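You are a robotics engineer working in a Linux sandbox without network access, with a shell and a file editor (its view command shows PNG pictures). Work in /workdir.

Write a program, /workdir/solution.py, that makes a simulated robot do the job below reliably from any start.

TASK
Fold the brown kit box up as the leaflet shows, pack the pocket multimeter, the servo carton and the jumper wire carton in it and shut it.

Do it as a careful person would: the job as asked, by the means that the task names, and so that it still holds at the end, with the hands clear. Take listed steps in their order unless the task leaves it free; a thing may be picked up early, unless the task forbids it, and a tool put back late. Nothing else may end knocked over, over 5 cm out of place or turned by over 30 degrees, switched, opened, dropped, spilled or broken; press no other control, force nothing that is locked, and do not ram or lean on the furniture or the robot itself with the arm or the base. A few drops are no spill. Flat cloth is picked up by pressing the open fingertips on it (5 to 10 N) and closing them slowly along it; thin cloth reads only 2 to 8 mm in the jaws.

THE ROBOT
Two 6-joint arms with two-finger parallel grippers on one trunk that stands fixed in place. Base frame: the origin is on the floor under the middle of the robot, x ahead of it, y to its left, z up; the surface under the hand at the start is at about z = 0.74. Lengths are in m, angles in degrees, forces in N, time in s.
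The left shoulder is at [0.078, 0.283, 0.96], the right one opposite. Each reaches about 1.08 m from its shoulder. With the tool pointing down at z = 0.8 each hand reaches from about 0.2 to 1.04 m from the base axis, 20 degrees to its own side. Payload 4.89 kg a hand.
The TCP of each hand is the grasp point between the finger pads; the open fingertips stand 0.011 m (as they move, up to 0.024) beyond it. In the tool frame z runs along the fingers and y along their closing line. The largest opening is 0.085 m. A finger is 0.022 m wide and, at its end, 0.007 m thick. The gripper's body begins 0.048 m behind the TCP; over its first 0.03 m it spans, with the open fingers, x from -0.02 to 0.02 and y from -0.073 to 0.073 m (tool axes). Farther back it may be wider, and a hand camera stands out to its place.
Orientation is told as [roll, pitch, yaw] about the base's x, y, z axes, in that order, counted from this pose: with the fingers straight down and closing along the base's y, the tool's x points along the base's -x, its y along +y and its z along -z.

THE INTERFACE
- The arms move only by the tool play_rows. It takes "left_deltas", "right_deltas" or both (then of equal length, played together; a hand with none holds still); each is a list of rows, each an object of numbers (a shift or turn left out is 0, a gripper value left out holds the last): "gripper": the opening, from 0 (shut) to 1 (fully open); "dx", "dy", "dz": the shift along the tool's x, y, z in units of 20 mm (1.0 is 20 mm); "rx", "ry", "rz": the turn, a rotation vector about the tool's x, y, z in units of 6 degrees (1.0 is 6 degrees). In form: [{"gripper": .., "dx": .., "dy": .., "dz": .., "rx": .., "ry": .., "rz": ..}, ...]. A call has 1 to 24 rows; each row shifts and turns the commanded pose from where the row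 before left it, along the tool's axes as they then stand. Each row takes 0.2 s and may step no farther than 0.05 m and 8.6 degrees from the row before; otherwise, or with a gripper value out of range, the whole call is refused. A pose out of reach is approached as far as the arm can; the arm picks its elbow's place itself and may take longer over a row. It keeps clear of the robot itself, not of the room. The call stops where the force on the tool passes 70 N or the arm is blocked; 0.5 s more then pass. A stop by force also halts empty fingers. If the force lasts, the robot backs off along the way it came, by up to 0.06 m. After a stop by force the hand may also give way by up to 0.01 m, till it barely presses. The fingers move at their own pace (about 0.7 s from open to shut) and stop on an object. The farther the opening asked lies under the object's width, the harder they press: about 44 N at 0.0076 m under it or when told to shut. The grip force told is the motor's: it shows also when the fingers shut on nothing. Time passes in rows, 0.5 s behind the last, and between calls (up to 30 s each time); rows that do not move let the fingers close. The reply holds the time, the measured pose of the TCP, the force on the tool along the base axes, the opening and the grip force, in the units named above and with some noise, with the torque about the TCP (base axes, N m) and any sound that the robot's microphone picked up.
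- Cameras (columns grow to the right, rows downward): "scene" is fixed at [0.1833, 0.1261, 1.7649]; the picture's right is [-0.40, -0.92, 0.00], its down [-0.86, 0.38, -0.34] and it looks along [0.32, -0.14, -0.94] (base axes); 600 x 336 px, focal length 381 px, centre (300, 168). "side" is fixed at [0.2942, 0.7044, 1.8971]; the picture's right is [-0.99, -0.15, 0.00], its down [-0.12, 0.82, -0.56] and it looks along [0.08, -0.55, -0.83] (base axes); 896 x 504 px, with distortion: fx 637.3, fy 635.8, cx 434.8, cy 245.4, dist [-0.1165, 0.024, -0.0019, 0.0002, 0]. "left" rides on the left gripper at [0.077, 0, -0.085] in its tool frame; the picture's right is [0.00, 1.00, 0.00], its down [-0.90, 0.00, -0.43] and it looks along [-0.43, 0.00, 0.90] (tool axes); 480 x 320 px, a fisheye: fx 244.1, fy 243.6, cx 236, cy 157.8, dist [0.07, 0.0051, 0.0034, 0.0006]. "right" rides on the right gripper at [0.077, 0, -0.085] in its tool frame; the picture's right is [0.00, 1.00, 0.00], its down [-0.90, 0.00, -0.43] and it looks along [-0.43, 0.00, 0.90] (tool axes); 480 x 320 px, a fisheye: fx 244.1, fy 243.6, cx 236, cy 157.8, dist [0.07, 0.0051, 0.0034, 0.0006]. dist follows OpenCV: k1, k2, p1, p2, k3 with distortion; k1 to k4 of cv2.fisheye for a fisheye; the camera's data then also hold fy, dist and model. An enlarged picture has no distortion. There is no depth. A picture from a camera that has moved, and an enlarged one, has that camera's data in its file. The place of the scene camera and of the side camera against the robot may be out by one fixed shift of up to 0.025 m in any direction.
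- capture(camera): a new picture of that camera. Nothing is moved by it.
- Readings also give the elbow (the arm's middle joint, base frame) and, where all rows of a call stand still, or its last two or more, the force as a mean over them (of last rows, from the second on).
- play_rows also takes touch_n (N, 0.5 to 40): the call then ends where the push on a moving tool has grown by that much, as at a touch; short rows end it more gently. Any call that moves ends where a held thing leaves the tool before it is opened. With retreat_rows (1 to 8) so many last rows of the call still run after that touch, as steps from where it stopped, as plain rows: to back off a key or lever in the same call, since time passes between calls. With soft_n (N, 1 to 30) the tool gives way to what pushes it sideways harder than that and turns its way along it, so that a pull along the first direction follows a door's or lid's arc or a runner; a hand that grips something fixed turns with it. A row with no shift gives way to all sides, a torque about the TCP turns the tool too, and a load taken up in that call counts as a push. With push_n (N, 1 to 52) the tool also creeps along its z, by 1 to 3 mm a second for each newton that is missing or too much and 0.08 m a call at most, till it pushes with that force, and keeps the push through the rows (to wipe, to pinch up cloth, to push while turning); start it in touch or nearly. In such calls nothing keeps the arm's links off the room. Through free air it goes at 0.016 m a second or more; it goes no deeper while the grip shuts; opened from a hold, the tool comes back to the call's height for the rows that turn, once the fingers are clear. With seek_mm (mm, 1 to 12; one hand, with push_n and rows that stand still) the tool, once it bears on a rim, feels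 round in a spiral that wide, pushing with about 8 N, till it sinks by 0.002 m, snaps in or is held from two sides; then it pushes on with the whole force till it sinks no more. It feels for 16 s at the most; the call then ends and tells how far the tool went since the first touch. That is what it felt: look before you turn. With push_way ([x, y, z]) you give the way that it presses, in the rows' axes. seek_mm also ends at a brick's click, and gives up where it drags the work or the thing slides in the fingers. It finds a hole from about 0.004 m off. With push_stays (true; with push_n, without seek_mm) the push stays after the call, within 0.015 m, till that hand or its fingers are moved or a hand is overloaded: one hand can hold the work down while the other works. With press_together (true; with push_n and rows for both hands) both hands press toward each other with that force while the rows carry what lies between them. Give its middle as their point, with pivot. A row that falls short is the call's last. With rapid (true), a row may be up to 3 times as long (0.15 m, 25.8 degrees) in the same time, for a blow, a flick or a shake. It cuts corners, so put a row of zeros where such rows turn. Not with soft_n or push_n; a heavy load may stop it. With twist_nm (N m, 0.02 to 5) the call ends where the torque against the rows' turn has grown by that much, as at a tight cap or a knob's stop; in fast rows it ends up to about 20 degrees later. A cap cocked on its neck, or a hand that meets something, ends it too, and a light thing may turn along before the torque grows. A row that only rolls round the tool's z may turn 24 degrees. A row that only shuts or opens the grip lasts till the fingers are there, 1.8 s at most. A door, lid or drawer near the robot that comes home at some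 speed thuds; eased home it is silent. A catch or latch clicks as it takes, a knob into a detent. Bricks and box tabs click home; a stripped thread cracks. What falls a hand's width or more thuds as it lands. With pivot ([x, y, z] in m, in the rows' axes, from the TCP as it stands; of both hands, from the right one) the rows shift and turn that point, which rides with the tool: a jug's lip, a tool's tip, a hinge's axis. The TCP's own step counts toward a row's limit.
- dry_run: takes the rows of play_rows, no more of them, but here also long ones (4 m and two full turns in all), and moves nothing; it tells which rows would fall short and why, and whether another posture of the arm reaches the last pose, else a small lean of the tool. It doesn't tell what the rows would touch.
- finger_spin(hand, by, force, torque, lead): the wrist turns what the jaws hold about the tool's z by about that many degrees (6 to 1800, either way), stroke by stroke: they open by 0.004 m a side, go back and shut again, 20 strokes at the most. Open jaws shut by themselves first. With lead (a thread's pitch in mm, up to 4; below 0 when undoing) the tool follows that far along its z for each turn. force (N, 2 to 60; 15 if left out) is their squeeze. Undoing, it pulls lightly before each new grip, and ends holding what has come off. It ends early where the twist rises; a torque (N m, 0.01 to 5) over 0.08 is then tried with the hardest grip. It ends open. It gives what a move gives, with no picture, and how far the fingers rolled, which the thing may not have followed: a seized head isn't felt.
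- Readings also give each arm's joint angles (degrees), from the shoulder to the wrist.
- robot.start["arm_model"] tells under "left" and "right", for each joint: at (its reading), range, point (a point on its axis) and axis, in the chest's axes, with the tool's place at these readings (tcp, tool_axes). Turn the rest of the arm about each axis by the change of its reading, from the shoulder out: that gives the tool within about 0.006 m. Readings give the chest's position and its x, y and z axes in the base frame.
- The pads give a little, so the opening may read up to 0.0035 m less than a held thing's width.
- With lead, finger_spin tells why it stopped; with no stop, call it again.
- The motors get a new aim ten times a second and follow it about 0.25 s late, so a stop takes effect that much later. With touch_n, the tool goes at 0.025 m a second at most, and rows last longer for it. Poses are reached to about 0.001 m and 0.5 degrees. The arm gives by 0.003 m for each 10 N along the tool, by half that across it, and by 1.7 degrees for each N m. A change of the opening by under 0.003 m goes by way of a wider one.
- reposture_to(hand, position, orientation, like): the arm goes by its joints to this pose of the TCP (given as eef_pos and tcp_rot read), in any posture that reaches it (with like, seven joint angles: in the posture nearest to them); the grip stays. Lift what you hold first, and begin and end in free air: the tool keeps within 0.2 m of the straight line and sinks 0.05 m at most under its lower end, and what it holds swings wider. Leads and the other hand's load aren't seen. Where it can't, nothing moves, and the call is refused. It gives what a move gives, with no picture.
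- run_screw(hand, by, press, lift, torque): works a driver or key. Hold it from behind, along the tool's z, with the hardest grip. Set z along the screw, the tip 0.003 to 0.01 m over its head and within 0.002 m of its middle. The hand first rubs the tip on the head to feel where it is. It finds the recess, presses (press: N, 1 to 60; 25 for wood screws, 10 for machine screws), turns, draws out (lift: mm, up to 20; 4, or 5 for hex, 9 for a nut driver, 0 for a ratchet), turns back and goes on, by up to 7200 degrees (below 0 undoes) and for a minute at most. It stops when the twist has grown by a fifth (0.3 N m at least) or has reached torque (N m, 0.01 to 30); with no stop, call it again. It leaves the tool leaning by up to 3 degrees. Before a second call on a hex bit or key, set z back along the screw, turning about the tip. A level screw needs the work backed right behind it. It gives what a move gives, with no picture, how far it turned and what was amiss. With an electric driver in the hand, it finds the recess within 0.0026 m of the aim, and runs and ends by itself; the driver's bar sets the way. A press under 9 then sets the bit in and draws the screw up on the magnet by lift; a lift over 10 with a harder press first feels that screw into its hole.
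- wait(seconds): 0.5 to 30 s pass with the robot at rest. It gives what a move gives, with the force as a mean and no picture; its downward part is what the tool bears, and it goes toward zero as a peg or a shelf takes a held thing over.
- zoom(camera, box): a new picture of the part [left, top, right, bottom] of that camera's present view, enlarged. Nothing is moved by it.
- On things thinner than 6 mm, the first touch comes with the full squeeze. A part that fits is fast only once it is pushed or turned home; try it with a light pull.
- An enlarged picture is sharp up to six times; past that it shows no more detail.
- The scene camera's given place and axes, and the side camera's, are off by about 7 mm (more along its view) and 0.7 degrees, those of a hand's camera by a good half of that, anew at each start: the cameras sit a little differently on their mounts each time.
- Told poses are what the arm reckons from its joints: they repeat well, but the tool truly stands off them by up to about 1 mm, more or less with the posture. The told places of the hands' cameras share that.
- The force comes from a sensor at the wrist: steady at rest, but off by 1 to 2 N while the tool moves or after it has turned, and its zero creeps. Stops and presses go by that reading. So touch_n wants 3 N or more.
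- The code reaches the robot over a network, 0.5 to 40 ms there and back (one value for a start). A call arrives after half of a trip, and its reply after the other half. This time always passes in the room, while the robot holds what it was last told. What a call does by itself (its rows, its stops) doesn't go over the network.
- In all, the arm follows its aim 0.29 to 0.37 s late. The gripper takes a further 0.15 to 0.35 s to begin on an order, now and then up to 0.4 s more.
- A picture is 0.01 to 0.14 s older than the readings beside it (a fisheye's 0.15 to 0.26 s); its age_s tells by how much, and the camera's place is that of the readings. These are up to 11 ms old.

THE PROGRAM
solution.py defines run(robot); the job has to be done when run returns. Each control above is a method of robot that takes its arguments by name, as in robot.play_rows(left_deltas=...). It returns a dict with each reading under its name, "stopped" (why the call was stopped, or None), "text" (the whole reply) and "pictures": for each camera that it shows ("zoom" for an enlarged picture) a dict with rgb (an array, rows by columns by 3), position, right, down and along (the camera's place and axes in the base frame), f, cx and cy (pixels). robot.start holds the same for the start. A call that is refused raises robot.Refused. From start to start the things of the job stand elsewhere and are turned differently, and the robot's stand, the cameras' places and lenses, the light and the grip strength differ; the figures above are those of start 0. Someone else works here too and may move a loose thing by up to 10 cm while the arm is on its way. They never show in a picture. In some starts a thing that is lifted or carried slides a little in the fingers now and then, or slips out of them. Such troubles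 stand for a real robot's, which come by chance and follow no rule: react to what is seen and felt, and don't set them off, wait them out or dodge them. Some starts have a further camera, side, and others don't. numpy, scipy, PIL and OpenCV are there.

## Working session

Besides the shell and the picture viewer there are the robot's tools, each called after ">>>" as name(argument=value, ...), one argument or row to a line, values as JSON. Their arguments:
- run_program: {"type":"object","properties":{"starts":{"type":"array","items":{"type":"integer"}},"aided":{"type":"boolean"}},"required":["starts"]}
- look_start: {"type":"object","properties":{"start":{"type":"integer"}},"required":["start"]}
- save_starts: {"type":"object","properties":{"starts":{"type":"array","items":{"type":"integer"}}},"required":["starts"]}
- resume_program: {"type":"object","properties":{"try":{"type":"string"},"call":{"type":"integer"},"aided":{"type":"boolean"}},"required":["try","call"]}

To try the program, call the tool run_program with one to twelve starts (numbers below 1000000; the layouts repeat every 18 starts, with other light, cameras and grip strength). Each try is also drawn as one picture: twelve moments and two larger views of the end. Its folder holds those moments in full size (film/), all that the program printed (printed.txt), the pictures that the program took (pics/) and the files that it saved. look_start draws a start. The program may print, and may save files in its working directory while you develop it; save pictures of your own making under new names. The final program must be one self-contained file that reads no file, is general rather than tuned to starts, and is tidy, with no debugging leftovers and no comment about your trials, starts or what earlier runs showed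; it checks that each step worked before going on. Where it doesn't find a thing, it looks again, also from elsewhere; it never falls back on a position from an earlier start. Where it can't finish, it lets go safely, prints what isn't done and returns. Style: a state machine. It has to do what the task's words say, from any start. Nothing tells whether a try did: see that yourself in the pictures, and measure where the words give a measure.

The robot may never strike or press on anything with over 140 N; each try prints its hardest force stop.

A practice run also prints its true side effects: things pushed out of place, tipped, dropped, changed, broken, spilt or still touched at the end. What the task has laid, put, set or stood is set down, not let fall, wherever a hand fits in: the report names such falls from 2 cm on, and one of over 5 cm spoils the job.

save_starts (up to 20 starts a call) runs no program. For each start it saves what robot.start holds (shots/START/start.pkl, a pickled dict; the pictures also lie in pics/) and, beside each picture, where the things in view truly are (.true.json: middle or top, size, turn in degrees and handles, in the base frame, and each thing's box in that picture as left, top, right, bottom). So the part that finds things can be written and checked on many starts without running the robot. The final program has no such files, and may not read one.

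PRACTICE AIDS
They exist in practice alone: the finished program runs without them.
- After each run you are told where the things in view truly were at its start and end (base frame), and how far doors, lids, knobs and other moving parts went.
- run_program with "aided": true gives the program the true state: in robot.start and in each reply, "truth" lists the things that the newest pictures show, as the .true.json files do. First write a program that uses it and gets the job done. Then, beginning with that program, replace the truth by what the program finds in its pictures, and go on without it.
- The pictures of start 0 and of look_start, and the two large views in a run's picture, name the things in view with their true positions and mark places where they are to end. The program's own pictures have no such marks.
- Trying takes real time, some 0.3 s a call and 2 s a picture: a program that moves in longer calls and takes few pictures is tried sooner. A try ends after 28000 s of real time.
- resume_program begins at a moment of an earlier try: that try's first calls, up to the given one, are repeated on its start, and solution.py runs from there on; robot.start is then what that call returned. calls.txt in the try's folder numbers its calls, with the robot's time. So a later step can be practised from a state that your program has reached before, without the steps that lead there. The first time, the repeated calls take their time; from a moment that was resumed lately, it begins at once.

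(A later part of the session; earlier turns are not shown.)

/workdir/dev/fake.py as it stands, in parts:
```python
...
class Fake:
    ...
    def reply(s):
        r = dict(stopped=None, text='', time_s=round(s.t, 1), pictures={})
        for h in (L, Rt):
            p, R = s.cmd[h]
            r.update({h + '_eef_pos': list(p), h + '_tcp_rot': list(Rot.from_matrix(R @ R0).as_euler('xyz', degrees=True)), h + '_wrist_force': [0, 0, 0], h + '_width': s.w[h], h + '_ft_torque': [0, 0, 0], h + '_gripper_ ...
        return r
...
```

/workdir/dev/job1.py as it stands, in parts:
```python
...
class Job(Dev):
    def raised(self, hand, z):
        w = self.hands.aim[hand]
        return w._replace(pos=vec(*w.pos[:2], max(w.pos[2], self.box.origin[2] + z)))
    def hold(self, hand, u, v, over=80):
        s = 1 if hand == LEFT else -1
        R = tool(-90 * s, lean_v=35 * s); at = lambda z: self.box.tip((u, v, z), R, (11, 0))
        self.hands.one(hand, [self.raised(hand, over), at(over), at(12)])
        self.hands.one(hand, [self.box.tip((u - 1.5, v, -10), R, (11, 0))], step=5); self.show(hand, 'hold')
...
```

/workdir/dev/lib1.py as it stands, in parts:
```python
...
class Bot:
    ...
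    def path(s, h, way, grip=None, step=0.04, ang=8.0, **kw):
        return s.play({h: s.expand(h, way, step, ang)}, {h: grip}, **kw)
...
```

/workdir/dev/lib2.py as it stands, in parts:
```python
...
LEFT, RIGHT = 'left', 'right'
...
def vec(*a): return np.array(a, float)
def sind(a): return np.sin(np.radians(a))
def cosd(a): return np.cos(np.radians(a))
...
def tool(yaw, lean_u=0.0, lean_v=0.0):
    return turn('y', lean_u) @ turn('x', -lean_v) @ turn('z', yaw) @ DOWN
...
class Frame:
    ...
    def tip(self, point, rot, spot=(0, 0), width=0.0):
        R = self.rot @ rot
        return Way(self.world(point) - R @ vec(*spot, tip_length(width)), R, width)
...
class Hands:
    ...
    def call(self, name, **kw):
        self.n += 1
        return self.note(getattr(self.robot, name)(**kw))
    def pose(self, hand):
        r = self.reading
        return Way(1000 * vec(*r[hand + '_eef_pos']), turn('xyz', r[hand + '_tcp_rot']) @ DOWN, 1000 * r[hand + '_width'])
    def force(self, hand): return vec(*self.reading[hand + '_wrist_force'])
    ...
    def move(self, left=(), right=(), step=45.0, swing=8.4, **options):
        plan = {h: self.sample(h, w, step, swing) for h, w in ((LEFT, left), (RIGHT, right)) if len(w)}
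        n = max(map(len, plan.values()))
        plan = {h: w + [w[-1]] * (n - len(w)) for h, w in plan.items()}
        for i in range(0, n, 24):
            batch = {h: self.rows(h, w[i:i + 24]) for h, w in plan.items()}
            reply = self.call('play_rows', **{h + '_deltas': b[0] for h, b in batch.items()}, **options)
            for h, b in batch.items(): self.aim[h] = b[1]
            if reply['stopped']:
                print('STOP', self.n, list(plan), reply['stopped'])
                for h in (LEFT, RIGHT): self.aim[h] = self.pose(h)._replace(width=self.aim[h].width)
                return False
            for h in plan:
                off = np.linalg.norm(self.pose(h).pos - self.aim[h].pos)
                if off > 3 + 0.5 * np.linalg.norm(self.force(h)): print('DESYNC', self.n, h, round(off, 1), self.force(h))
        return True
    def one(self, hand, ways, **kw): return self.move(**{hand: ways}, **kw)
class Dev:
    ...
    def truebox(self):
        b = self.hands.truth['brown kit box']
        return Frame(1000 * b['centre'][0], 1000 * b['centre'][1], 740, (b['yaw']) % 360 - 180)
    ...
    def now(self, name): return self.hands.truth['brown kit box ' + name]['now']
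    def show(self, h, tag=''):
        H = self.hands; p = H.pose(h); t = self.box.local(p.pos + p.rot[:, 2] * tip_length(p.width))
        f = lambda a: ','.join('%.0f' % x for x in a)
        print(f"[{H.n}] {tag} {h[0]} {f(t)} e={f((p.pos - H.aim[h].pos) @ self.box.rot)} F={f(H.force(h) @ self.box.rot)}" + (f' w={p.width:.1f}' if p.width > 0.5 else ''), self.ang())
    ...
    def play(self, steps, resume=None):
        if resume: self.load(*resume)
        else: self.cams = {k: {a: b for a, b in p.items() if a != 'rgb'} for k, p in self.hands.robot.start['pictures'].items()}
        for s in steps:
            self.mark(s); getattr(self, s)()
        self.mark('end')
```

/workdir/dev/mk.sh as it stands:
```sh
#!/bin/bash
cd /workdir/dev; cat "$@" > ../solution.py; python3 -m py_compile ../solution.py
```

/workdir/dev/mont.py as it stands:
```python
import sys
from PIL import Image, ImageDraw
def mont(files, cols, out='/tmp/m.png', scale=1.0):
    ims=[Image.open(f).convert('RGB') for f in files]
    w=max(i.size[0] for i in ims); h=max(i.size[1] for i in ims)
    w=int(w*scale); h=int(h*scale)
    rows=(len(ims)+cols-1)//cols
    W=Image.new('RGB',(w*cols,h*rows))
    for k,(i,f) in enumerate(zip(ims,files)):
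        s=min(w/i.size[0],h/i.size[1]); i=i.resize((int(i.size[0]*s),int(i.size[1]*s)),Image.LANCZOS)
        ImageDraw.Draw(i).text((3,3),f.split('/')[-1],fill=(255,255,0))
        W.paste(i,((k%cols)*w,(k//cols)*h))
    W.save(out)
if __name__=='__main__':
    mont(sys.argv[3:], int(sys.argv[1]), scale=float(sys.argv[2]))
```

>>> resume_program(
  try="025_start0",
  call=79,
  aided=true,
)

```text
start 0: the program ran to its end; ended at 203 s after 11 calls; force stops 0; side effects: none; picture: runs/026_start0/film.png
truly, at the start (base frame, m): brown kit box middle [0.416, -0.117, 0.741], turned 162.0 degrees; pocket multimeter middle [0.303, 0.266, 0.748], turned -105.0 degrees; brown kit box inside top [0.416, -0.118, 0.743], turned 162.0 degrees; servo carton middle [0.414, 0.177, 0.75], turned 75.0 degrees; jumper wire carton middle [0.548, 0.143, 0.748], turned -132.0 degrees; box leaflet middle [0.729, -0.027, 0.873], turned -87.0 degrees; brown kit box left back ear middle [0.504, -0.255, 0.741], turned to 0.0 degrees (shut 90.0, open 0.0); wiring chart middle [0.747, 0.585, 0.915], turned -90.0 degrees; brown kit box left side middle [0.536, -0.154, 0.741], turned to 0.0 degrees (shut 90.0, open 0.0); yellow patch plug middle [0.45, 0.328, 0.746], turned -90.0 degrees; yellow patch plug middle [0.45, 0.418, 0.746], turned -90.0 degrees; blue patch plug middle [0.45, 0.473, 0.746], turned -90.0 degrees; brown kit box left lid wing middle [0.463, -0.351, 0.741], turned to 0.0 degrees (shut 90.0, open 0.0); brown kit box left front ear middle [0.568, -0.052, 0.741], turned to -0.0 degrees (shut 90.0, open 0.0); yellow patch lead middle [0.349, 0.373, 0.743]; blue patch plug middle [0.45, 0.563, 0.746], turned -90.0 degrees
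truly, at the end (base frame, m): brown kit box middle [0.422, -0.141, 0.741], turned 174.0 degrees; pocket multimeter middle [0.303, 0.266, 0.748], turned -105.0 degrees; brown kit box inside top [0.422, -0.142, 0.743], turned 174.0 degrees; servo carton middle [0.414, 0.177, 0.75], turned 75.0 degrees; jumper wire carton middle [0.548, 0.143, 0.748], turned -132.0 degrees; brown kit box wall top middle [0.429, -0.063, 0.791], turned to 69.7 degrees (shut 90.0, open 0.0); brown kit box left side middle [0.523, -0.151, 0.766], turned to 90.0 degrees (shut 90.0, open 0.0); brown kit box left back ear middle [0.488, -0.227, 0.765], turned to 87.0 degrees (shut 90.0, open 0.0); brown kit box inner wall middle [0.429, -0.066, 0.768], turned to 108.6 degrees (shut 90.0, open 0.0); brown kit box front wall middle [0.43, -0.059, 0.766], turned to 89.8 degrees (shut 90.0, open 0.0); brown kit box right back ear middle [0.34, -0.213, 0.765], turned to 86.5 degrees (shut 90.0, open 0.0); brown kit box back wall middle [0.412, -0.246, 0.742], turned to 0.1 degrees (shut 90.0, open 0.0); brown kit box right side middle [0.321, -0.131, 0.766], turned to 90.0 degrees (shut 90.0, open 0.0); brown kit box lid middle [0.402, -0.346, 0.742], turned to -0.1 degrees (shut 90.0, open 0.0); brown kit box left lid wing middle [0.516, -0.36, 0.742], turned to 0.3 degrees (shut 90.0, open 0.0); brown kit box lid flap middle [0.393, -0.442, 0.742], turned to 0.2 degrees (shut 90.0, open 0.0)
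truly, parts that move: brown kit box left back ear turns from 90 (shut) to 0 (open) degrees: 0 at the start, 0 to 87 on the way, 87 at the end; brown kit box left side turns from 90 (shut) to 0 (open) degrees: 0 at the start, 0 to 90 on the way, 90 at the end; brown kit box left lid wing turns from 90 (shut) to 0 (open) degrees: 0 at the start, 0 to 0.3 on the way, 0.3 at the end; brown kit box left front ear turns from 90 (shut) to 0 (open) degrees: -0 at the start, -0 to 90 on the way, 89.6 at the end; brown kit box inner wall turns from 90 (shut) to 0 (open) degrees: 9.4 at the start, 9.3 to 109 on the way, 108.6 at the end; brown kit box back wall turns from 90 (shut) to 0 (open) degrees: 0.2 at the start, 0.1 to 0.3 on the way, 0.1 at the end; brown kit box right back ear turns from 90 (shut) to 0 (open) degrees: 86.6 at the start, 86.5 to 86.6 on the way, 86.5 at the end; brown kit box wall top turns from 90 (shut) to 0 (open) degrees: 53 at the start, 52.8 to 98 on the way, 69.7 at the end
== seat call=79 t=185.7
[81] press 50 l -1,74,52 e=-1,0,2 F=-1,1,4 
{'stopped': None, 'time_s': 189.2}
[82] press 47 l -0,73,51 e=-0,-1,4 F=-1,-1,8 
{'stopped': None, 'time_s': 190.3}
[83] press 44 l 0,72,48 e=-0,-2,4 F=1,-7,6 
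{'stopped': None, 'time_s': 191.5}
[84] press 41 l 0,72,48 e=0,-2,7 F=-0,-4,12 
{'stopped': None, 'time_s': 192.6}
[85] off l -1,74,130 e=-1,0,0 F=0,1,-1 
   NOTE 89 ['left hand out of reach, approached as far as the arm can: row 5 (row 5: the arm would meet the other arm; short by 0.016 m and 8.0 degrees)']
DESYNC 89 left 69.1 [-2.8  3.4  1.8]
== end call=90 t=202.6
```

```bash
cd /workdir; ls runs/026_start0/pics runs/026_start0/film; python3 dev/mont.py 2 1 runs/026_start0/pics/*zoom.png runs/026_start0/film/$(ls runs/026_start0/film | tail -1)
```

```text
runs/026_start0/film:
00_151s.png
01_159s.png
02_159s.png
03_168s.png
04_168s.png
05_178s.png
06_178s.png
07_188s.png
08_188s.png
09_201s.png
10_201s.png
11_203s.png

runs/026_start0/pics:
108_left.json
108_left.png
121_zoom.json
121_zoom.png
```

View /tmp/m.png

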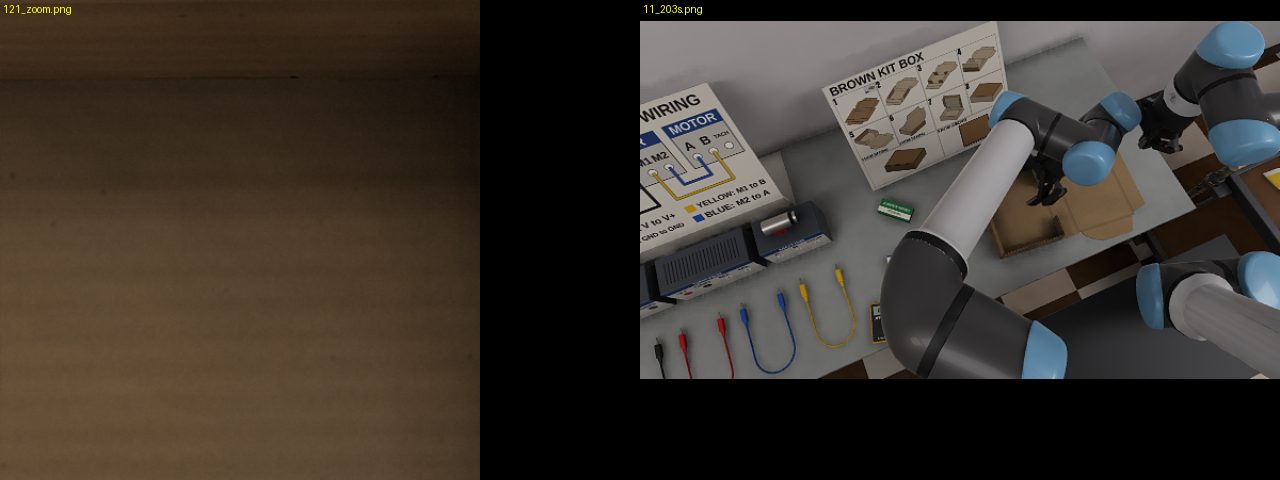

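```bash
cd /workdir/dev; cat >> job1.py <<'E'
    def fine(self): return ' '.join('%s=%.1f' % (n, self.now(n)) for n in ('front wall', 'wall top', 'inner wall'))
    def pinch(self):
        H = self.hands
        def T(u, v, z, lean, w): return self.box.tip((u, v, z), tool(0, lean_v=lean), (0, 0), w)
        H.move([T(0, 78, 130, 0, 30), T(0, 78, 70, 0, 30), T(0, 78, 8, 0, 30)])
        for lean in (0, -3, -6):
            H.move([T(0, 78, 8, lean, 0)] * 8); self.show(LEFT, f'pinch {lean} grip {H.reading["left_gripper_force"]}'); print(self.fine())
            H.call('wait', seconds=2); print(self.fine())
        w = H.aim[LEFT]; H.move([w._replace(width=40)] * 5); H.move([self.raised(LEFT, 150)]); H.call('capture', camera=LEFT); self.show(LEFT, 'released'); print(self.fine())
E
cat > r.py <<'E'
STEPS = ['pinch']
def run(robot):
    j = Job(robot); j.play(STEPS, (25, 'end'))
E
./mk.sh lib2.py job1.py r.py
```

```text
(no output)
```

>>> resume_program(
  try="025_start0",
  call=79,
  aided=true,
)

```text
start 0: the program ran to its end; ended at 206 s after 10 calls; force stops 0; side effects: homebox is still touched; picture: runs/027_start0/film.png
truly, at the start (base frame, m): brown kit box middle [0.416, -0.117, 0.741], turned 162.0 degrees; pocket multimeter middle [0.303, 0.266, 0.748], turned -105.0 degrees; brown kit box inside top [0.416, -0.118, 0.743], turned 162.0 degrees; servo carton middle [0.414, 0.177, 0.75], turned 75.0 degrees; jumper wire carton middle [0.548, 0.143, 0.748], turned -132.0 degrees; box leaflet middle [0.729, -0.027, 0.873], turned -87.0 degrees; brown kit box left back ear middle [0.504, -0.255, 0.741], turned to 0.0 degrees (shut 90.0, open 0.0); wiring chart middle [0.747, 0.585, 0.915], turned -90.0 degrees; brown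 kit box left side middle [0.536, -0.154, 0.741], turned to 0.0 degrees (shut 90.0, open 0.0); yellow patch plug middle [0.45, 0.328, 0.746], turned -90.0 degrees; yellow patch plug middle [0.45, 0.418, 0.746], turned -90.0 degrees; blue patch plug middle [0.45, 0.473, 0.746], turned -90.0 degrees; brown kit box left lid wing middle [0.463, -0.351, 0.741], turned to 0.0 degrees (shut 90.0, open 0.0); brown kit box left front ear middle [0.568, -0.052, 0.741], turned to -0.0 degrees (shut 90.0, open 0.0); yellow patch lead middle [0.349, 0.373, 0.743]; blue patch plug middle [0.45, 0.563, 0.746], turned -90.0 degrees
truly, at the end (base frame, m): brown kit box middle [0.423, -0.142, 0.741], turned 174.0 degrees; pocket multimeter middle [0.303, 0.266, 0.748], turned -105.0 degrees; brown kit box inside top [0.423, -0.144, 0.743], turned 174.0 degrees; servo carton middle [0.414, 0.177, 0.75], turned 75.0 degrees; jumper wire carton middle [0.548, 0.143, 0.748], turned -132.0 degrees; brown kit box back wall middle [0.412, -0.248, 0.742], turned to 0.4 degrees (shut 90.0, open 0.0); brown kit box right back ear middle [0.341, -0.214, 0.765], turned to 86.5 degrees (shut 90.0, open 0.0); brown kit box left back ear middle [0.489, -0.229, 0.765], turned to 87.0 degrees (shut 90.0, open 0.0); brown kit box wall top middle [0.431, -0.064, 0.79], turned to 76.4 degrees (shut 90.0, open 0.0); brown kit box right side middle [0.322, -0.132, 0.766], turned to 90.1 degrees (shut 90.0, open 0.0); brown kit box left side middle [0.524, -0.153, 0.766], turned to 90.1 degrees (shut 90.0, open 0.0); brown kit box inner wall middle [0.43, -0.068, 0.768], turned to 102.5 degrees (shut 90.0, open 0.0); brown kit box front wall middle [0.431, -0.061, 0.766], turned to 89.6 degrees (shut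 90.0, open 0.0); brown kit box right front ear middle [0.359, -0.057, 0.765], turned to 89.6 degrees (shut 90.0, open 0.0); brown kit box left front ear middle [0.503, -0.072, 0.765], turned to 89.6 degrees (shut 90.0, open 0.0); brown kit box lid middle [0.402, -0.348, 0.742], turned to -0.3 degrees (shut 90.0, open 0.0)
truly, parts that move: brown kit box left back ear turns from 90 (shut) to 0 (open) degrees: 0 at the start, 0 to 87 on the way, 87 at the end; brown kit box left side turns from 90 (shut) to 0 (open) degrees: 0 at the start, 0 to 90.2 on the way, 90.1 at the end; brown kit box left lid wing turns from 90 (shut) to 0 (open) degrees: 0 at the start, 0 to 0 on the way, 0 at the end; brown kit box left front ear turns from 90 (shut) to 0 (open) degrees: -0 at the start, -0 to 90 on the way, 89.6 at the end; brown kit box back wall turns from 90 (shut) to 0 (open) degrees: 0.3 at the start, 0.3 to 0.5 on the way, 0.4 at the end; brown kit box right back ear turns from 90 (shut) to 0 (open) degrees: 86.6 at the start, 86.5 to 86.6 on the way, 86.5 at the end; brown kit box wall top turns from 90 (shut) to 0 (open) degrees: 69.5 at the start, 69.5 to 76.8 on the way, 76.4 at the end; brown kit box right side turns from 90 (shut) to 0 (open) degrees: 90 at the start, 90 to 90.2 on the way, 90.1 at the end
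== pinch call=79 t=185.7
[81] pinch 0 grip 43.7 l -0,81,8 e=-0,3,1 F=-0,8,-0 w=9.4 walltop=71 box=2,3,1,y0,t0
front wall=90.2 wall top=71.1 inner wall=109.1
front wall=90.2 wall top=71.5 inner wall=108.7
[83] pinch -3 grip 43.3 l 0,80,8 e=0,3,1 F=-1,10,-1 w=9.7 innerwall=107 walltop=73 box=2,2,1,y0,t0
front wall=90.5 wall top=73.1 inner wall=107.1
front wall=90.5 wall top=73.4 inner wall=106.8
[85] pinch -6 grip 43.1 l 0,80,8 e=0,3,0 F=-0,12,-0 w=10.9 innerwall=104 walltop=77 fwall=91 Rbear=86 box=2,1,2,y0,t0
front wall=90.6 wall top=76.6 inner wall=103.8
front wall=90.5 wall top=76.8 inner wall=103.6
   NOTE 87 ["left hand out of reach, approached as far as the arm can: row 1 (row 1: the arm can't take that pose from this posture; short by 0.0 m and 4.0 degrees)"]
DESYNC 88 left 7.4 [ 0.3  0.5 -0.3]
[89] released l -1,84,128 e=-1,7,-0 F=0,1,-0 w=40.2 innerwall=102 walltop=76 fwall=90 box=2,1,1,y0,t0
front wall=89.6 wall top=76.4 inner wall=102.5
== end call=89 t=206.2
```

```bash
cd /workdir/dev; cat >> job1.py <<'E'
    def seat(self):
        H = self.hands
        def T(u, v, z): return self.box.tip((u, v, z), tool(-90), (0, 0), 0)
        H.move([T(0, 79, 130), T(0, 79, 60)])
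        for z in (50, 47, 44, 41, 38):
            H.move([T(0, 79, z)] * 2, step=4); self.show(LEFT, f'press {z}'); print(self.fine())
        H.move([T(0, 74, 130)]); self.show(LEFT, 'off'); print(self.fine())
E
cat > r.py <<'E'
STEPS = ['seat']
def run(robot):
    j = Job(robot); j.play(STEPS, (25, 'end'))
E
./mk.sh lib2.py job1.py r.py
```

```text
(no output)
```

>>> resume_program(
  try="025_start0",
  call=79,
  aided=true,
)

```text
start 0: the program ran to its end; ended at 196 s after 7 calls; force stops 0; side effects: homebox is still touched; picture: runs/028_start0/film.png
truly, at the start (base frame, m): brown kit box middle [0.416, -0.117, 0.741], turned 162.0 degrees; pocket multimeter middle [0.303, 0.266, 0.748], turned -105.0 degrees; brown kit box inside top [0.416, -0.118, 0.743], turned 162.0 degrees; servo carton middle [0.414, 0.177, 0.75], turned 75.0 degrees; jumper wire carton middle [0.548, 0.143, 0.748], turned -132.0 degrees; box leaflet middle [0.729, -0.027, 0.873], turned -87.0 degrees; brown kit box left back ear middle [0.504, -0.255, 0.741], turned to 0.0 degrees (shut 90.0, open 0.0); wiring chart middle [0.747, 0.585, 0.915], turned -90.0 degrees; brown kit box left side middle [0.536, -0.154, 0.741], turned to 0.0 degrees (shut 90.0, open 0.0); yellow patch plug middle [0.45, 0.328, 0.746], turned -90.0 degrees; yellow patch plug middle [0.45, 0.418, 0.746], turned -90.0 degrees; blue patch plug middle [0.45, 0.473, 0.746], turned -90.0 degrees; brown kit box left lid wing middle [0.463, -0.351, 0.741], turned to 0.0 degrees (shut 90.0, open 0.0); brown kit box left front ear middle [0.568, -0.052, 0.741], turned to -0.0 degrees (shut 90.0, open 0.0); yellow patch lead middle [0.349, 0.373, 0.743]; blue patch plug middle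 [0.45, 0.563, 0.746], turned -90.0 degrees
truly, at the end (base frame, m): brown kit box middle [0.423, -0.14, 0.741], turned 174.0 degrees; pocket multimeter middle [0.303, 0.266, 0.748], turned -105.0 degrees; brown kit box inside top [0.422, -0.142, 0.743], turned 174.0 degrees; servo carton middle [0.414, 0.177, 0.75], turned 75.0 degrees; jumper wire carton middle [0.548, 0.143, 0.748], turned -132.0 degrees; brown kit box back wall middle [0.412, -0.245, 0.741], turned to 0.3 degrees (shut 90.0, open 0.0); brown kit box right back ear middle [0.341, -0.212, 0.765], turned to 86.6 degrees (shut 90.0, open 0.0); brown kit box left back ear middle [0.489, -0.227, 0.765], turned to 87.0 degrees (shut 90.0, open 0.0); brown kit box wall top middle [0.43, -0.062, 0.791], turned to 69.7 degrees (shut 90.0, open 0.0); brown kit box right side middle [0.322, -0.13, 0.766], turned to 90.0 degrees (shut 90.0, open 0.0); brown kit box left side middle [0.524, -0.15, 0.766], turned to 90.0 degrees (shut 90.0, open 0.0); brown kit box inner wall middle [0.43, -0.066, 0.768], turned to 108.6 degrees (shut 90.0, open 0.0); brown kit box front wall middle [0.431, -0.059, 0.766], turned to 89.8 degrees (shut 90.0, open 0.0); brown kit box right front ear middle [0.358, -0.055, 0.766], turned to 89.6 degrees (shut 90.0, open 0.0); brown kit box left front ear middle [0.502, -0.069, 0.766], turned to 89.6 degrees (shut 90.0, open 0.0); brown kit box lid middle [0.402, -0.345, 0.742], turned to -0.3 degrees (shut 90.0, open 0.0)
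truly, parts that move: brown kit box left back ear turns from 90 (shut) to 0 (open) degrees: 0 at the start, 0 to 87 on the way, 87 at the end; brown kit box left side turns from 90 (shut) to 0 (open) degrees: 0 at the start, 0 to 90 on the way, 90 at the end; brown kit box left lid wing turns from 90 (shut) to 0 (open) degrees: 0 at the start, 0 to 0 on the way, 0 at the end; brown kit box left front ear turns from 90 (shut) to 0 (open) degrees: -0 at the start, -0 to 89.6 on the way, 89.6 at the end; brown kit box back wall turns from 90 (shut) to 0 (open) degrees: 0.3 at the start, 0.3 to 0.3 on the way, 0.3 at the end; brown kit box right back ear turns from 90 (shut) to 0 (open) degrees: 86.6 at the start, 86.6 to 86.6 on the way, 86.6 at the end; brown kit box wall top turns from 90 (shut) to 0 (open) degrees: 69.5 at the start, 69.5 to 69.7 on the way, 69.7 at the end; brown kit box right side turns from 90 (shut) to 0 (open) degrees: 90 at the start, 90 to 90 on the way, 90 at the end
== seat call=79 t=185.7
[81] press 50 l -1,79,53 e=-1,0,3 F=-5,5,8 
front wall=89.8 wall top=69.6 inner wall=108.8
[82] press 47 l -1,79,53 e=-1,0,6 F=-7,7,14 
front wall=89.8 wall top=69.6 inner wall=108.8
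[83] press 44 l -0,79,53 e=-0,0,9 F=-9,8,22 
front wall=89.8 wall top=69.6 inner wall=108.7
[84] press 41 l -0,79,53 e=-0,0,12 F=-10,9,27 box=2,3,1,y0,t0
front wall=89.9 wall top=69.7 inner wall=108.7
[85] press 38 l -0,79,53 e=-0,0,15 F=-11,10,34 
front wall=89.9 wall top=69.6 inner wall=108.7
[86] off l -0,74,131 e=-0,0,1 F=-3,4,1 
front wall=89.8 wall top=69.7 inner wall=108.6
== end call=86 t=196.3
```

```bash
cd /workdir/dev; python3 - <<'E'
s=open('lib2.py').read()
s=s.replace("""            for h in plan:
                off =""","""            for h in plan:
                if f'{h} hand out of reach' in reply['text']: self.aim[h] = self.pose(h)._replace(width=self.aim[h].width)
                off =""")
open('lib2.py','w').write(s)
E
cat > r.py <<'E'
STEPS = ['sync', 'seat']
def sync(self): self.hands.aim[LEFT] = self.hands.pose(LEFT)
Job.sync = sync
def run(robot):
    j = Job(robot); j.play(STEPS, (27, 'end'))
E
./mk.sh lib2.py job1.py r.py
```

```text
(no output)
```

>>> resume_program(
  try="027_start0",
  call=89,
  aided=true,
)

```text
start 0: the program ran to its end; ended at 217 s after 7 calls; force stops 0; side effects: homebox is still touched; picture: runs/029_start0/film.png
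truly, at the start (base frame, m): brown kit box middle [0.416, -0.117, 0.741], turned 162.0 degrees; pocket multimeter middle [0.303, 0.266, 0.748], turned -105.0 degrees; brown kit box inside top [0.416, -0.118, 0.743], turned 162.0 degrees; servo carton middle [0.414, 0.177, 0.75], turned 75.0 degrees; jumper wire carton middle [0.548, 0.143, 0.748], turned -132.0 degrees; box leaflet middle [0.729, -0.027, 0.873], turned -87.0 degrees; brown kit box left back ear middle [0.504, -0.255, 0.741], turned to 0.0 degrees (shut 90.0, open 0.0); wiring chart middle [0.747, 0.585, 0.915], turned -90.0 degrees; brown kit box left side middle [0.536, -0.154, 0.741], turned to 0.0 degrees (shut 90.0, open 0.0); yellow patch plug middle [0.45, 0.328, 0.746], turned -90.0 degrees; yellow patch plug middle [0.45, 0.418, 0.746], turned -90.0 degrees; blue patch plug middle [0.45, 0.473, 0.746], turned -90.0 degrees; brown kit box left lid wing middle [0.463, -0.351, 0.741], turned to 0.0 degrees (shut 90.0, open 0.0); brown kit box left front ear middle [0.568, -0.052, 0.741], turned to -0.0 degrees (shut 90.0, open 0.0); yellow patch lead middle [0.349, 0.373, 0.743]; blue patch plug middle [0.45, 0.563, 0.746], turned -90.0 degrees
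truly, at the end (base frame, m): brown kit box middle [0.423, -0.142, 0.741], turned 174.0 degrees; pocket multimeter middle [0.303, 0.266, 0.748], turned -105.0 degrees; brown kit box inside top [0.423, -0.144, 0.743], turned 174.0 degrees; servo carton middle [0.414, 0.177, 0.75], turned 75.0 degrees; jumper wire carton middle [0.548, 0.143, 0.748], turned -132.0 degrees; brown kit box back wall middle [0.412, -0.248, 0.742], turned to 0.4 degrees (shut 90.0, open 0.0); brown kit box right back ear middle [0.341, -0.214, 0.765], turned to 86.5 degrees (shut 90.0, open 0.0); brown kit box left back ear middle [0.489, -0.229, 0.765], turned to 87.0 degrees (shut 90.0, open 0.0); brown kit box wall top middle [0.431, -0.064, 0.79], turned to 89.9 degrees (shut 90.0, open 0.0); brown kit box right side middle [0.322, -0.132, 0.766], turned to 90.1 degrees (shut 90.0, open 0.0); brown kit box left side middle [0.524, -0.153, 0.766], turned to 90.1 degrees (shut 90.0, open 0.0); brown kit box inner wall middle [0.43, -0.068, 0.766], turned to 89.3 degrees (shut 90.0, open 0.0); brown kit box front wall middle [0.431, -0.061, 0.766], turned to 89.4 degrees (shut 90.0, open 0.0); brown kit box right front ear middle [0.359, -0.057, 0.765], turned to 89.6 degrees (shut 90.0, open 0.0); brown kit box left front ear middle [0.503, -0.072, 0.765], turned to 89.6 degrees (shut 90.0, open 0.0); brown kit box lid middle [0.402, -0.348, 0.742], turned to -0.3 degrees (shut 90.0, open 0.0)
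truly, parts that move: brown kit box left back ear turns from 90 (shut) to 0 (open) degrees: 0 at the start, 0 to 87 on the way, 87 at the end; brown kit box left side turns from 90 (shut) to 0 (open) degrees: 0 at the start, 0 to 90.2 on the way, 90.1 at the end; brown kit box left lid wing turns from 90 (shut) to 0 (open) degrees: 0 at the start, 0 to 0 on the way, 0 at the end; brown kit box left front ear turns from 90 (shut) to 0 (open) degrees: -0 at the start, -0 to 90 on the way, 89.6 at the end; brown kit box back wall turns from 90 (shut) to 0 (open) degrees: 0.3 at the start, 0.3 to 0.5 on the way, 0.4 at the end; brown kit box right back ear turns from 90 (shut) to 0 (open) degrees: 86.6 at the start, 86.5 to 86.6 on the way, 86.5 at the end; brown kit box wall top turns from 90 (shut) to 0 (open) degrees: 69.5 at the start, 69.5 to 89.9 on the way, 89.9 at the end; brown kit box right side turns from 90 (shut) to 0 (open) degrees: 90 at the start, 90 to 90.2 on the way, 90.1 at the end
== sync call=89 t=206.2
== seat call=89 t=206.2
   NOTE 91 ['heard: click, click']
[91] press 50 l 0,79,52 e=0,0,2 F=-4,5,6 innerwall=98 walltop=81
front wall=89.5 wall top=80.7 inner wall=98.3
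[92] press 47 l 0,79,52 e=-0,-0,5 F=-4,5,12 
front wall=89.8 wall top=80.7 inner wall=98.3
[93] press 44 l 0,79,51 e=-0,-0,7 F=-7,4,18 innerwall=94 walltop=85
front wall=90.0 wall top=85.4 inner wall=93.7
[94] press 41 l 0,78,51 e=0,-1,10 F=-8,5,25 innerwall=91 walltop=88
front wall=90.5 wall top=88.1 inner wall=91.1
[95] press 38 l 0,78,51 e=0,-1,13 F=-9,7,30 innerwall=89 walltop=90
front wall=90.5 wall top=89.8 inner wall=89.3
[96] off l 0,75,130 e=0,1,0 F=-3,5,1 fwall=89
front wall=89.4 wall top=89.9 inner wall=89.3
== end call=96 t=217.0
```

```bash
cd /workdir/dev; cat >> job1.py <<'E'
    def back(self):
        H = self.hands
        def T(v, z, lean=0): return self.box.tip((0, -v, z), tool(-90, lean_v=-lean), (11, 0))
        H.move([], [self.raised(RIGHT, 110)]); H.move([], [self.box.tip((0, -329, 110), tool(0)), T(329, 110)])
        H.call('capture', camera=LEFT); self.box = self.truebox()
        self.hold(LEFT, 0, -5, 90)
        H.move([], [T(329, 6)])
        H.move([], [T(329, 0.3), T(316, 0.3)], step=3); self.show(RIGHT, 'preload')
        H.move([], [T(282.5 + 33.5 * cosd(a), 0.3 + 33.5 * sind(a)) for a in np.linspace(5, 45, 9)], step=10); self.show(RIGHT, 'pried')
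        H.move([], [T(318, 25), T(329, 20), T(329, 2.5, 5)], step=12); H.call('capture', camera='scene'); self.show(RIGHT, 'off')
        def arc(a):
            lean = np.interp(a, [3, 15], [5, 35]); r = np.interp(a, [3, 15, 60, 90], [233, 233, 230, 228]); d = np.interp(a, [3, 15], [6, 16])
            return T(81.5 + r * cosd(a) + 1.5 * sind(a) - d * sind(lean), r * sind(a) - d * cosd(lean), lean)
        for a0, a1 in ((3, 15), (15, 40), (40, 65), (65, 90), (90, 105)):
            H.move([], [arc(a) for a in np.linspace(a0, a1, 7)], step=20); self.show(RIGHT, f'up {a1}')
        H.call('wait', seconds=5); self.show(RIGHT, 'held')
        H.move([], [arc(a) for a in (90, 75, 60, 50, 40)] + [T(330, 170, 35)], step=30); H.call('capture', camera='scene'); self.show(RIGHT, 'released')
E
cat > r.py <<'E'
STEPS = ['back']
def run(robot):
    j = Job(robot); j.play(STEPS, (29, 'end'))
E
./mk.sh lib2.py job1.py r.py; python3 - <<'E'
import sys; sys.path.insert(0,'/workdir/dev')
import numpy as np
exec(open('/workdir/dev/lib2.py').read().split('class Frame')[0])
for y in (0,90,-90): print(y, tool(y)[:,0])
E
```

```text
0 [-1.  0.  0.]
90 [-0. -1.  0.]
-90 [-0.  1.  0.]
```

>>> resume_program(
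  try="029_start0",
  call=96,
  aided=true,
)

```text
start 0: the program ran to its end; ended at 256 s after 18 calls; force stops 0; side effects: homebox is still touched; picture: runs/030_start0/film.png
truly, at the start (base frame, m): brown kit box middle [0.416, -0.117, 0.741], turned 162.0 degrees; pocket multimeter middle [0.303, 0.266, 0.748], turned -105.0 degrees; brown kit box inside top [0.416, -0.118, 0.743], turned 162.0 degrees; servo carton middle [0.414, 0.177, 0.75], turned 75.0 degrees; jumper wire carton middle [0.548, 0.143, 0.748], turned -132.0 degrees; box leaflet middle [0.729, -0.027, 0.873], turned -87.0 degrees; brown kit box left back ear middle [0.504, -0.255, 0.741], turned to 0.0 degrees (shut 90.0, open 0.0); wiring chart middle [0.747, 0.585, 0.915], turned -90.0 degrees; brown kit box left side middle [0.536, -0.154, 0.741], turned to 0.0 degrees (shut 90.0, open 0.0); yellow patch plug middle [0.45, 0.328, 0.746], turned -90.0 degrees; yellow patch plug middle [0.45, 0.418, 0.746], turned -90.0 degrees; blue patch plug middle [0.45, 0.473, 0.746], turned -90.0 degrees; brown kit box left lid wing middle [0.463, -0.351, 0.741], turned to 0.0 degrees (shut 90.0, open 0.0); brown kit box left front ear middle [0.568, -0.052, 0.741], turned to -0.0 degrees (shut 90.0, open 0.0); yellow patch lead middle [0.349, 0.373, 0.743]; blue patch plug middle [0.45, 0.563, 0.746], turned -90.0 degrees
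truly, at the end (base frame, m): brown kit box middle [0.423, -0.139, 0.741], turned 174.0 degrees; pocket multimeter middle [0.303, 0.266, 0.748], turned -105.0 degrees; brown kit box inside top [0.423, -0.141, 0.743], turned 174.0 degrees; servo carton middle [0.414, 0.177, 0.75], turned 75.0 degrees; jumper wire carton middle [0.548, 0.143, 0.748], turned -132.0 degrees; brown kit box inner wall middle [0.431, -0.065, 0.766], turned to 89.3 degrees (shut 90.0, open 0.0); brown kit box wall top middle [0.431, -0.061, 0.79], turned to 89.8 degrees (shut 90.0, open 0.0); brown kit box front wall middle [0.432, -0.058, 0.766], turned to 89.4 degrees (shut 90.0, open 0.0); brown kit box right side middle [0.322, -0.129, 0.766], turned to 90.1 degrees (shut 90.0, open 0.0); brown kit box left side middle [0.524, -0.15, 0.766], turned to 90.1 degrees (shut 90.0, open 0.0); brown kit box right front ear middle [0.36, -0.054, 0.765], turned to 89.6 degrees (shut 90.0, open 0.0); brown kit box left front ear middle [0.503, -0.069, 0.765], turned to 89.6 degrees (shut 90.0, open 0.0); brown kit box back wall middle [0.413, -0.245, 0.741], turned to 0.1 degrees (shut 90.0, open 0.0); brown kit box right back ear middle [0.341, -0.211, 0.765], turned to 86.5 degrees (shut 90.0, open 0.0); brown kit box left back ear middle [0.489, -0.226, 0.765], turned to 86.9 degrees (shut 90.0, open 0.0); brown kit box lid flap middle [0.393, -0.44, 0.742], turned to 0.1 degrees (shut 90.0, open 0.0)
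truly, parts that move: brown kit box left back ear turns from 90 (shut) to 0 (open) degrees: 0 at the start, 0 to 87 on the way, 86.9 at the end; brown kit box left side turns from 90 (shut) to 0 (open) degrees: 0 at the start, 0 to 90.1 on the way, 90.1 at the end; brown kit box left lid wing turns from 90 (shut) to 0 (open) degrees: 0 at the start, 0 to 0 on the way, 0 at the end; brown kit box left front ear turns from 90 (shut) to 0 (open) degrees: -0 at the start, -0 to 90 on the way, 89.6 at the end; brown kit box back wall turns from 90 (shut) to 0 (open) degrees: 0.4 at the start, 0.1 to 0.4 on the way, 0.1 at the end; brown kit box right back ear turns from 90 (shut) to 0 (open) degrees: 86.5 at the start, 86.5 to 86.5 on the way, 86.5 at the end; brown kit box wall top turns from 90 (shut) to 0 (open) degrees: 76.4 at the start, 76.4 to 89.9 on the way, 89.8 at the end; brown kit box right side turns from 90 (shut) to 0 (open) degrees: 90.1 at the start, 90.1 to 90.1 on the way, 90.1 at the end
== back call=96 t=217.0
[101] hold l -0,-13,9 e=1,1,13 F=-5,7,26 box=0,0,1,y0,t0
[103] preload r 0,-332,1 e=0,-5,0 F=2,-14,-2 box=-0,1,1,y0,t0
[104] pried r 1,-326,25 e=1,-8,1 F=3,-24,-1 box=1,6,1,y0,t0
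[106] off r 0,-340,1 e=-0,0,-0 F=2,3,-2 box=2,4,1,y0,t0
[107] up 15 r -0,-306,40 e=-0,1,-1 F=4,3,-2 
[108] up 40 r -1,-260,128 e=-1,-0,-1 F=3,3,-2 box=1,3,1,y0,t0
[109] up 65 r -1,-179,188 e=-1,0,-1 F=3,3,-3 
[110] up 90 r -1,-82,208 e=-1,0,-1 F=3,4,-3 
[111] up 105 r -1,-24,200 e=-1,0,-1 F=3,3,-1 
[112] held r -1,-24,200 e=-1,0,-1 F=3,2,-2 
[114] released r -0,-338,163 e=-0,1,-1 F=3,3,-1 
== end call=114 t=255.9
```

```bash
cd /workdir/dev; python3 - <<'E'
s=open('job1.py').read()
a=s.index("        H.move([], [T(329, 0.3), T(316, 0.3)], step=3)")
b=s.index("        def arc(a):\n            lean = np.interp(a, [3, 15], [5, 35])")
s=s[:a]+'''        f0 = H.force(RIGHT) @ self.box.rot
        H.move([], [T(329, 0.3), T(319, 0.3), T(319, 0.3), T(319, 0.3)], step=3); self.show(RIGHT, 'preload')
        r = 319 - 81.5 + (-(H.force(RIGHT) @ self.box.rot - f0)[1] - 10) * 0.33; print('r', r)
        for a0, a1 in ((0, 15), (15, 30), (30, 45)):
            H.move([], [T(81.5 + r * cosd(a), 0.3 + r * sind(a)) for a in np.linspace(a0, a1, 6)], step=15); H.call('capture', camera='side'); self.show(RIGHT, 'pried')
        H.move([], [T(81.5 + r * cosd(a), 0.3 + r * sind(a)) for a in (38, 31, 24)] + [T(330, 100), T(335, 60, 35)], step=20); H.call('capture', camera='side'); self.show(RIGHT, 'off')
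'''+s[b:]
s=s.replace("((3, 15), (15, 40), (40, 65), (65, 90), (90, 105)):\n            H.move([], [arc(a) for a in np.linspace(a0, a1, 7)], step=20); self","((17, 40), (40, 65), (65, 90), (90, 105)):\n            H.move([], [arc(a) for a in np.linspace(a0, a1, 7)], step=20); H.call('capture', camera='side'); self")
open('job1.py','w').write(s)
E
./mk.sh lib2.py job1.py r.py
```

```text
(no output)
```

>>> resume_program(
  try="029_start0",
  call=96,
  aided=true,
)

```text
start 0: the program ran to its end; ended at 260 s after 26 calls; force stops 0; side effects: homebox is still touched; picture: runs/031_start0/film.png
truly, at the start (base frame, m): brown kit box middle [0.416, -0.117, 0.741], turned 162.0 degrees; pocket multimeter middle [0.303, 0.266, 0.748], turned -105.0 degrees; brown kit box inside top [0.416, -0.118, 0.743], turned 162.0 degrees; servo carton middle [0.414, 0.177, 0.75], turned 75.0 degrees; jumper wire carton middle [0.548, 0.143, 0.748], turned -132.0 degrees; box leaflet middle [0.729, -0.027, 0.873], turned -87.0 degrees; brown kit box left back ear middle [0.504, -0.255, 0.741], turned to 0.0 degrees (shut 90.0, open 0.0); wiring chart middle [0.747, 0.585, 0.915], turned -90.0 degrees; brown kit box left side middle [0.536, -0.154, 0.741], turned to 0.0 degrees (shut 90.0, open 0.0); yellow patch plug middle [0.45, 0.328, 0.746], turned -90.0 degrees; yellow patch plug middle [0.45, 0.418, 0.746], turned -90.0 degrees; blue patch plug middle [0.45, 0.473, 0.746], turned -90.0 degrees; brown kit box left lid wing middle [0.463, -0.351, 0.741], turned to 0.0 degrees (shut 90.0, open 0.0); brown kit box left front ear middle [0.568, -0.052, 0.741], turned to -0.0 degrees (shut 90.0, open 0.0); yellow patch lead middle [0.349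, 0.373, 0.743]; blue patch plug middle [0.45, 0.563, 0.746], turned -90.0 degrees
truly, at the end (base frame, m): brown kit box middle [0.422, -0.142, 0.741], turned 174.0 degrees; pocket multimeter middle [0.303, 0.266, 0.748], turned -105.0 degrees; brown kit box inside top [0.422, -0.144, 0.743], turned 174.0 degrees; servo carton middle [0.414, 0.177, 0.75], turned 75.0 degrees; jumper wire carton middle [0.548, 0.143, 0.748], turned -132.0 degrees; brown kit box inner wall middle [0.43, -0.068, 0.766], turned to 89.3 degrees (shut 90.0, open 0.0); brown kit box wall top middle [0.43, -0.064, 0.79], turned to 89.8 degrees (shut 90.0, open 0.0); brown kit box front wall middle [0.431, -0.061, 0.766], turned to 89.4 degrees (shut 90.0, open 0.0); brown kit box right side middle [0.321, -0.132, 0.766], turned to 90.1 degrees (shut 90.0, open 0.0); brown kit box left side middle [0.523, -0.152, 0.766], turned to 90.1 degrees (shut 90.0, open 0.0); brown kit box right front ear middle [0.358, -0.057, 0.765], turned to 89.6 degrees (shut 90.0, open 0.0); brown kit box left front ear middle [0.502, -0.071, 0.765], turned to 89.6 degrees (shut 90.0, open 0.0); brown kit box right back ear middle [0.34, -0.214, 0.765], turned to 86.5 degrees (shut 90.0, open 0.0); brown kit box back wall middle [0.412, -0.247, 0.741], turned to 0.1 degrees (shut 90.0, open 0.0); brown kit box left back ear middle [0.488, -0.229, 0.765], turned to 86.9 degrees (shut 90.0, open 0.0); brown kit box lid flap middle [0.392, -0.442, 0.753], turned to 0.8 degrees (shut 90.0, open 0.0)
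truly, parts that move: brown kit box left back ear turns from 90 (shut) to 0 (open) degrees: 0 at the start, 0 to 87 on the way, 86.9 at the end; brown kit box left side turns from 90 (shut) to 0 (open) degrees: 0 at the start, 0 to 90.1 on the way, 90.1 at the end; brown kit box left lid wing turns from 90 (shut) to 0 (open) degrees: 0 at the start, 0 to 0 on the way, 0 at the end; brown kit box left front ear turns from 90 (shut) to 0 (open) degrees: -0 at the start, -0 to 89.6 on the way, 89.6 at the end; brown kit box back wall turns from 90 (shut) to 0 (open) degrees: 0.4 at the start, 0.1 to 13.5 on the way, 0.1 at the end; brown kit box right back ear turns from 90 (shut) to 0 (open) degrees: 86.5 at the start, 86.5 to 86.5 on the way, 86.5 at the end; brown kit box wall top turns from 90 (shut) to 0 (open) degrees: 89.9 at the start, 89.8 to 89.9 on the way, 89.8 at the end; brown kit box right side turns from 90 (shut) to 0 (open) degrees: 90.1 at the start, 90.1 to 90.1 on the way, 90.1 at the end
== back call=96 t=217.0
[101] hold l -0,-13,9 e=1,1,13 F=-5,7,26 box=0,0,1,y0,t0
[103] preload r -0,-333,0 e=-0,-3,0 F=1,-9,-1 
r 238.16925256062336
[105] pried r -0,-325,61 e=-0,-2,-1 F=4,-6,-1 bwall=7
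[107] pried r -1,-300,119 e=-1,-1,-0 F=3,-1,-2 bwall=14 lidflap=3
[109] pried r -0,-261,168 e=-0,-0,-1 F=3,3,-3  bwall=0 lidflap=0
[111] off r 0,-344,52 e=0,0,-1 F=2,3,-2 
[113] up 40 r -0,-259,128 e=-0,0,-1 F=2,3,-2 
[115] up 65 r 0,-180,187 e=0,-0,-1 F=4,2,-2 lid=4
[117] up 90 r -1,-82,207 e=-1,1,-1 F=2,3,-2 
[119] up 105 r -1,-24,199 e=-1,0,-1 F=3,2,-3 
[120] held r -1,-24,200 e=-1,0,-1 F=3,2,-2 
[122] released r 0,-339,163 e=-0,0,-1 F=4,3,-3 
== end call=122 t=260.1
```

```bash
cd /workdir/dev; cat >> job1.py <<'E'
    def flip(self, hand, hinge, out, depth, yaw, top, dwell, lean0=(0, 0), lean1=(0, 0), name=''):
        H = self.hands; hinge, out = vec(*hinge), vec(*out)
        face = -11 * np.sign(tool(yaw)[:2, 0] @ out)
        def T(x, z, k=0): return self.box.tip((*(hinge + out * x), z), tool(yaw, *(vec(*lean0) * (1 - k) + vec(*lean1) * k)), (face, 0))
        low = 0.3 + 7 * abs(sind(np.hypot(*lean0)))
        H.one(hand, [self.raised(hand, 110), T(depth + 6, 90), T(depth + 6, 6)])
        H.one(hand, [T(depth + 6, low), T(depth - 6, low)], step=3); self.show(hand, 'preload')
        H.one(hand, [T((depth - 6) * cosd(a), (depth - 6) * sind(a) + low) for a in range(5, 46, 5)]); self.show(hand, 'pried')
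        def arc(a):
            k = np.interp(a, [50, 90], [0, 1])
            if a <= 90:
                r = depth - np.interp(a, [30, 60], [4, 1.5])
                return T(r * cosd(a) + 1.5 * sind(a), 1.5 + r * sind(a) - 8, k)
            return T((depth - 9) * cosd(a) + 1.5 * sind(a), 1.5 + (depth - 9) * sind(a) - 1.5 * cosd(a), k)
        H.one(hand, [T(depth - 3, 0.67 * depth), T(depth + 7, 0.5 * depth), T(depth + 7, 7)], step=12)
        H.one(hand, [arc(a) for a in (20, 20, 27, 34, 41, 48, 55, 62, 70, 80, 90, *np.linspace(100, top, 1 + int((top - 100) / 8)))], step=7)
        if dwell: H.call('wait', seconds=dwell)
        H.call('capture', camera=hand); self.show(hand, 'over')
        H.one(hand, [arc(a) for a in np.linspace(top, 95, 4)] + [T(25, depth - 3, 1), T(25, 90, 1)], step=15); H.call('capture', camera=hand); self.show(hand, 'done')
    def wings(self):
        H = self.hands
        H.move([], [self.raised(RIGHT, 110)]); H.move([], [self.box.tip((100, -330, 110), tool(90))])
        H.call('capture', camera=LEFT); self.box = self.truebox()
        self.hold(LEFT, 0, -175, 100)
        H.move([], [self.box.tip((150, -260, 110), tool(180))])
        self.flip(RIGHT, (97, -235), (1, 0), 40, 180, 162, 8, lean1=(0, -12))
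        H.move([], [self.box.tip((100, -330, 110), tool(90))])
        self.flip(RIGHT, (0, -282.5), (0, -1), 40, 90, 115, 0)
        H.move([], [self.box.tip((-100, -330, 110), tool(0))])
        self.flip(RIGHT, (-97, -205), (-1, 0), 40, 0, 162, 8, lean0=(0, 5), lean1=(0, -5))
E
cat > r.py <<'E'
STEPS = ['place', 'sides', 'front_ears', 'back_ears', 'front', 'wings']
def run(robot):
    j = Job(robot); j.play(['wings'], (29, 'end'))
E
./mk.sh lib2.py job1.py r.py; python3 fake.py $(seq 0 17) | sed 's/| place.*| wings/| wings/; s/| sides.*| wings/| wings/; s/| front.*| wings/| wings/;s/| back_ears.*| wings/| wings/'
```

```text
0 goal=(418,-130) t=215 calls=95  | wings: lim=-23(r5@72) self=-12(rw2-upper@88) gap=18(kn-kn@91)
1 goal=(406,-130) t=215 calls=95  | wings: lim=-24(r5@72) self=-22(rw2-upper@88) gap=18(kn-kn@91)
2 goal=(383,-130) t=215 calls=95  | wings: jump=-29(r3@87) lim=-25(r5@72) self=-44(rw2-upper@88) gap=18(kn-kn@91)
3 goal=(366,-213) t=215 calls=95  | wings: lim=-38(r5@72) self=-77(rw2-upper@88) gap=18(kn-kn@91)
4 goal=(424,-240) t=216 calls=95  | wings: jump=-28(r3@87) lim=-37(r5@72) self=-36(rw2-upper@88) gap=18(kn-kn@91)
5 goal=(364,-198) t=216 calls=95  | wings: lim=-36(r5@72) self=-76(rw2-upper@88) gap=18(kn-kn@91)
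6 goal=(432,-165) t=215 calls=95  | wings: lim=-27(r5@72) self=-13(rw2-upper@88) gap=18(kn-kn@91)
7 goal=(450,-208) t=215 calls=95  | wings: lim=-31(r5@72) self=-5(rw2-upper@88) gap=18(kn-kn@91)
8 goal=(468,-130) t=215 calls=95  | wings: lim=-21(r5@72) gap=18(kn-kn@91)
9 goal=(484,-130) t=215 calls=95  | wings: lim=-21(r5@72) gap=18(kn-kn@91)
10 goal=(382,-262) t=215 calls=95  | wings: jump=-33(r3@87) lim=-42(r5@72) self=-80(rw2-upper@88) gap=18(kn-kn@91)
11 goal=(458,-133) t=215 calls=95  | wings: lim=-22(r5@72) gap=18(kn-kn@91)
12 goal=(405,-221) t=216 calls=95  | wings: jump=-33(r3@87) lim=-36(r5@72) self=-57(rw2-upper@88) gap=18(kn-kn@91)
13 goal=(470,-133) t=215 calls=95  | wings: lim=-22(r5@72) gap=18(kn-kn@91)
14 goal=(346,-176) t=215 calls=95  | wings: lim=-34(r5@72) self=-67(rw2-upper@88) gap=18(kn-kn@91)
15 goal=(475,-236) t=215 calls=95  | wings: lim=-33(r5@72) self=20(rw2-upper@88) gap=18(kn-kn@91)
16 goal=(408,-200) t=215 calls=95  | wings: jump=-31(r3@87) lim=-33(r5@72) self=-50(rw2-upper@88) gap=18(kn-kn@91)
17 goal=(432,-130) t=215 calls=95  | wings: lim=-23(r5@72) self=3(rw2-upper@88) gap=18(kn-kn@91)
```

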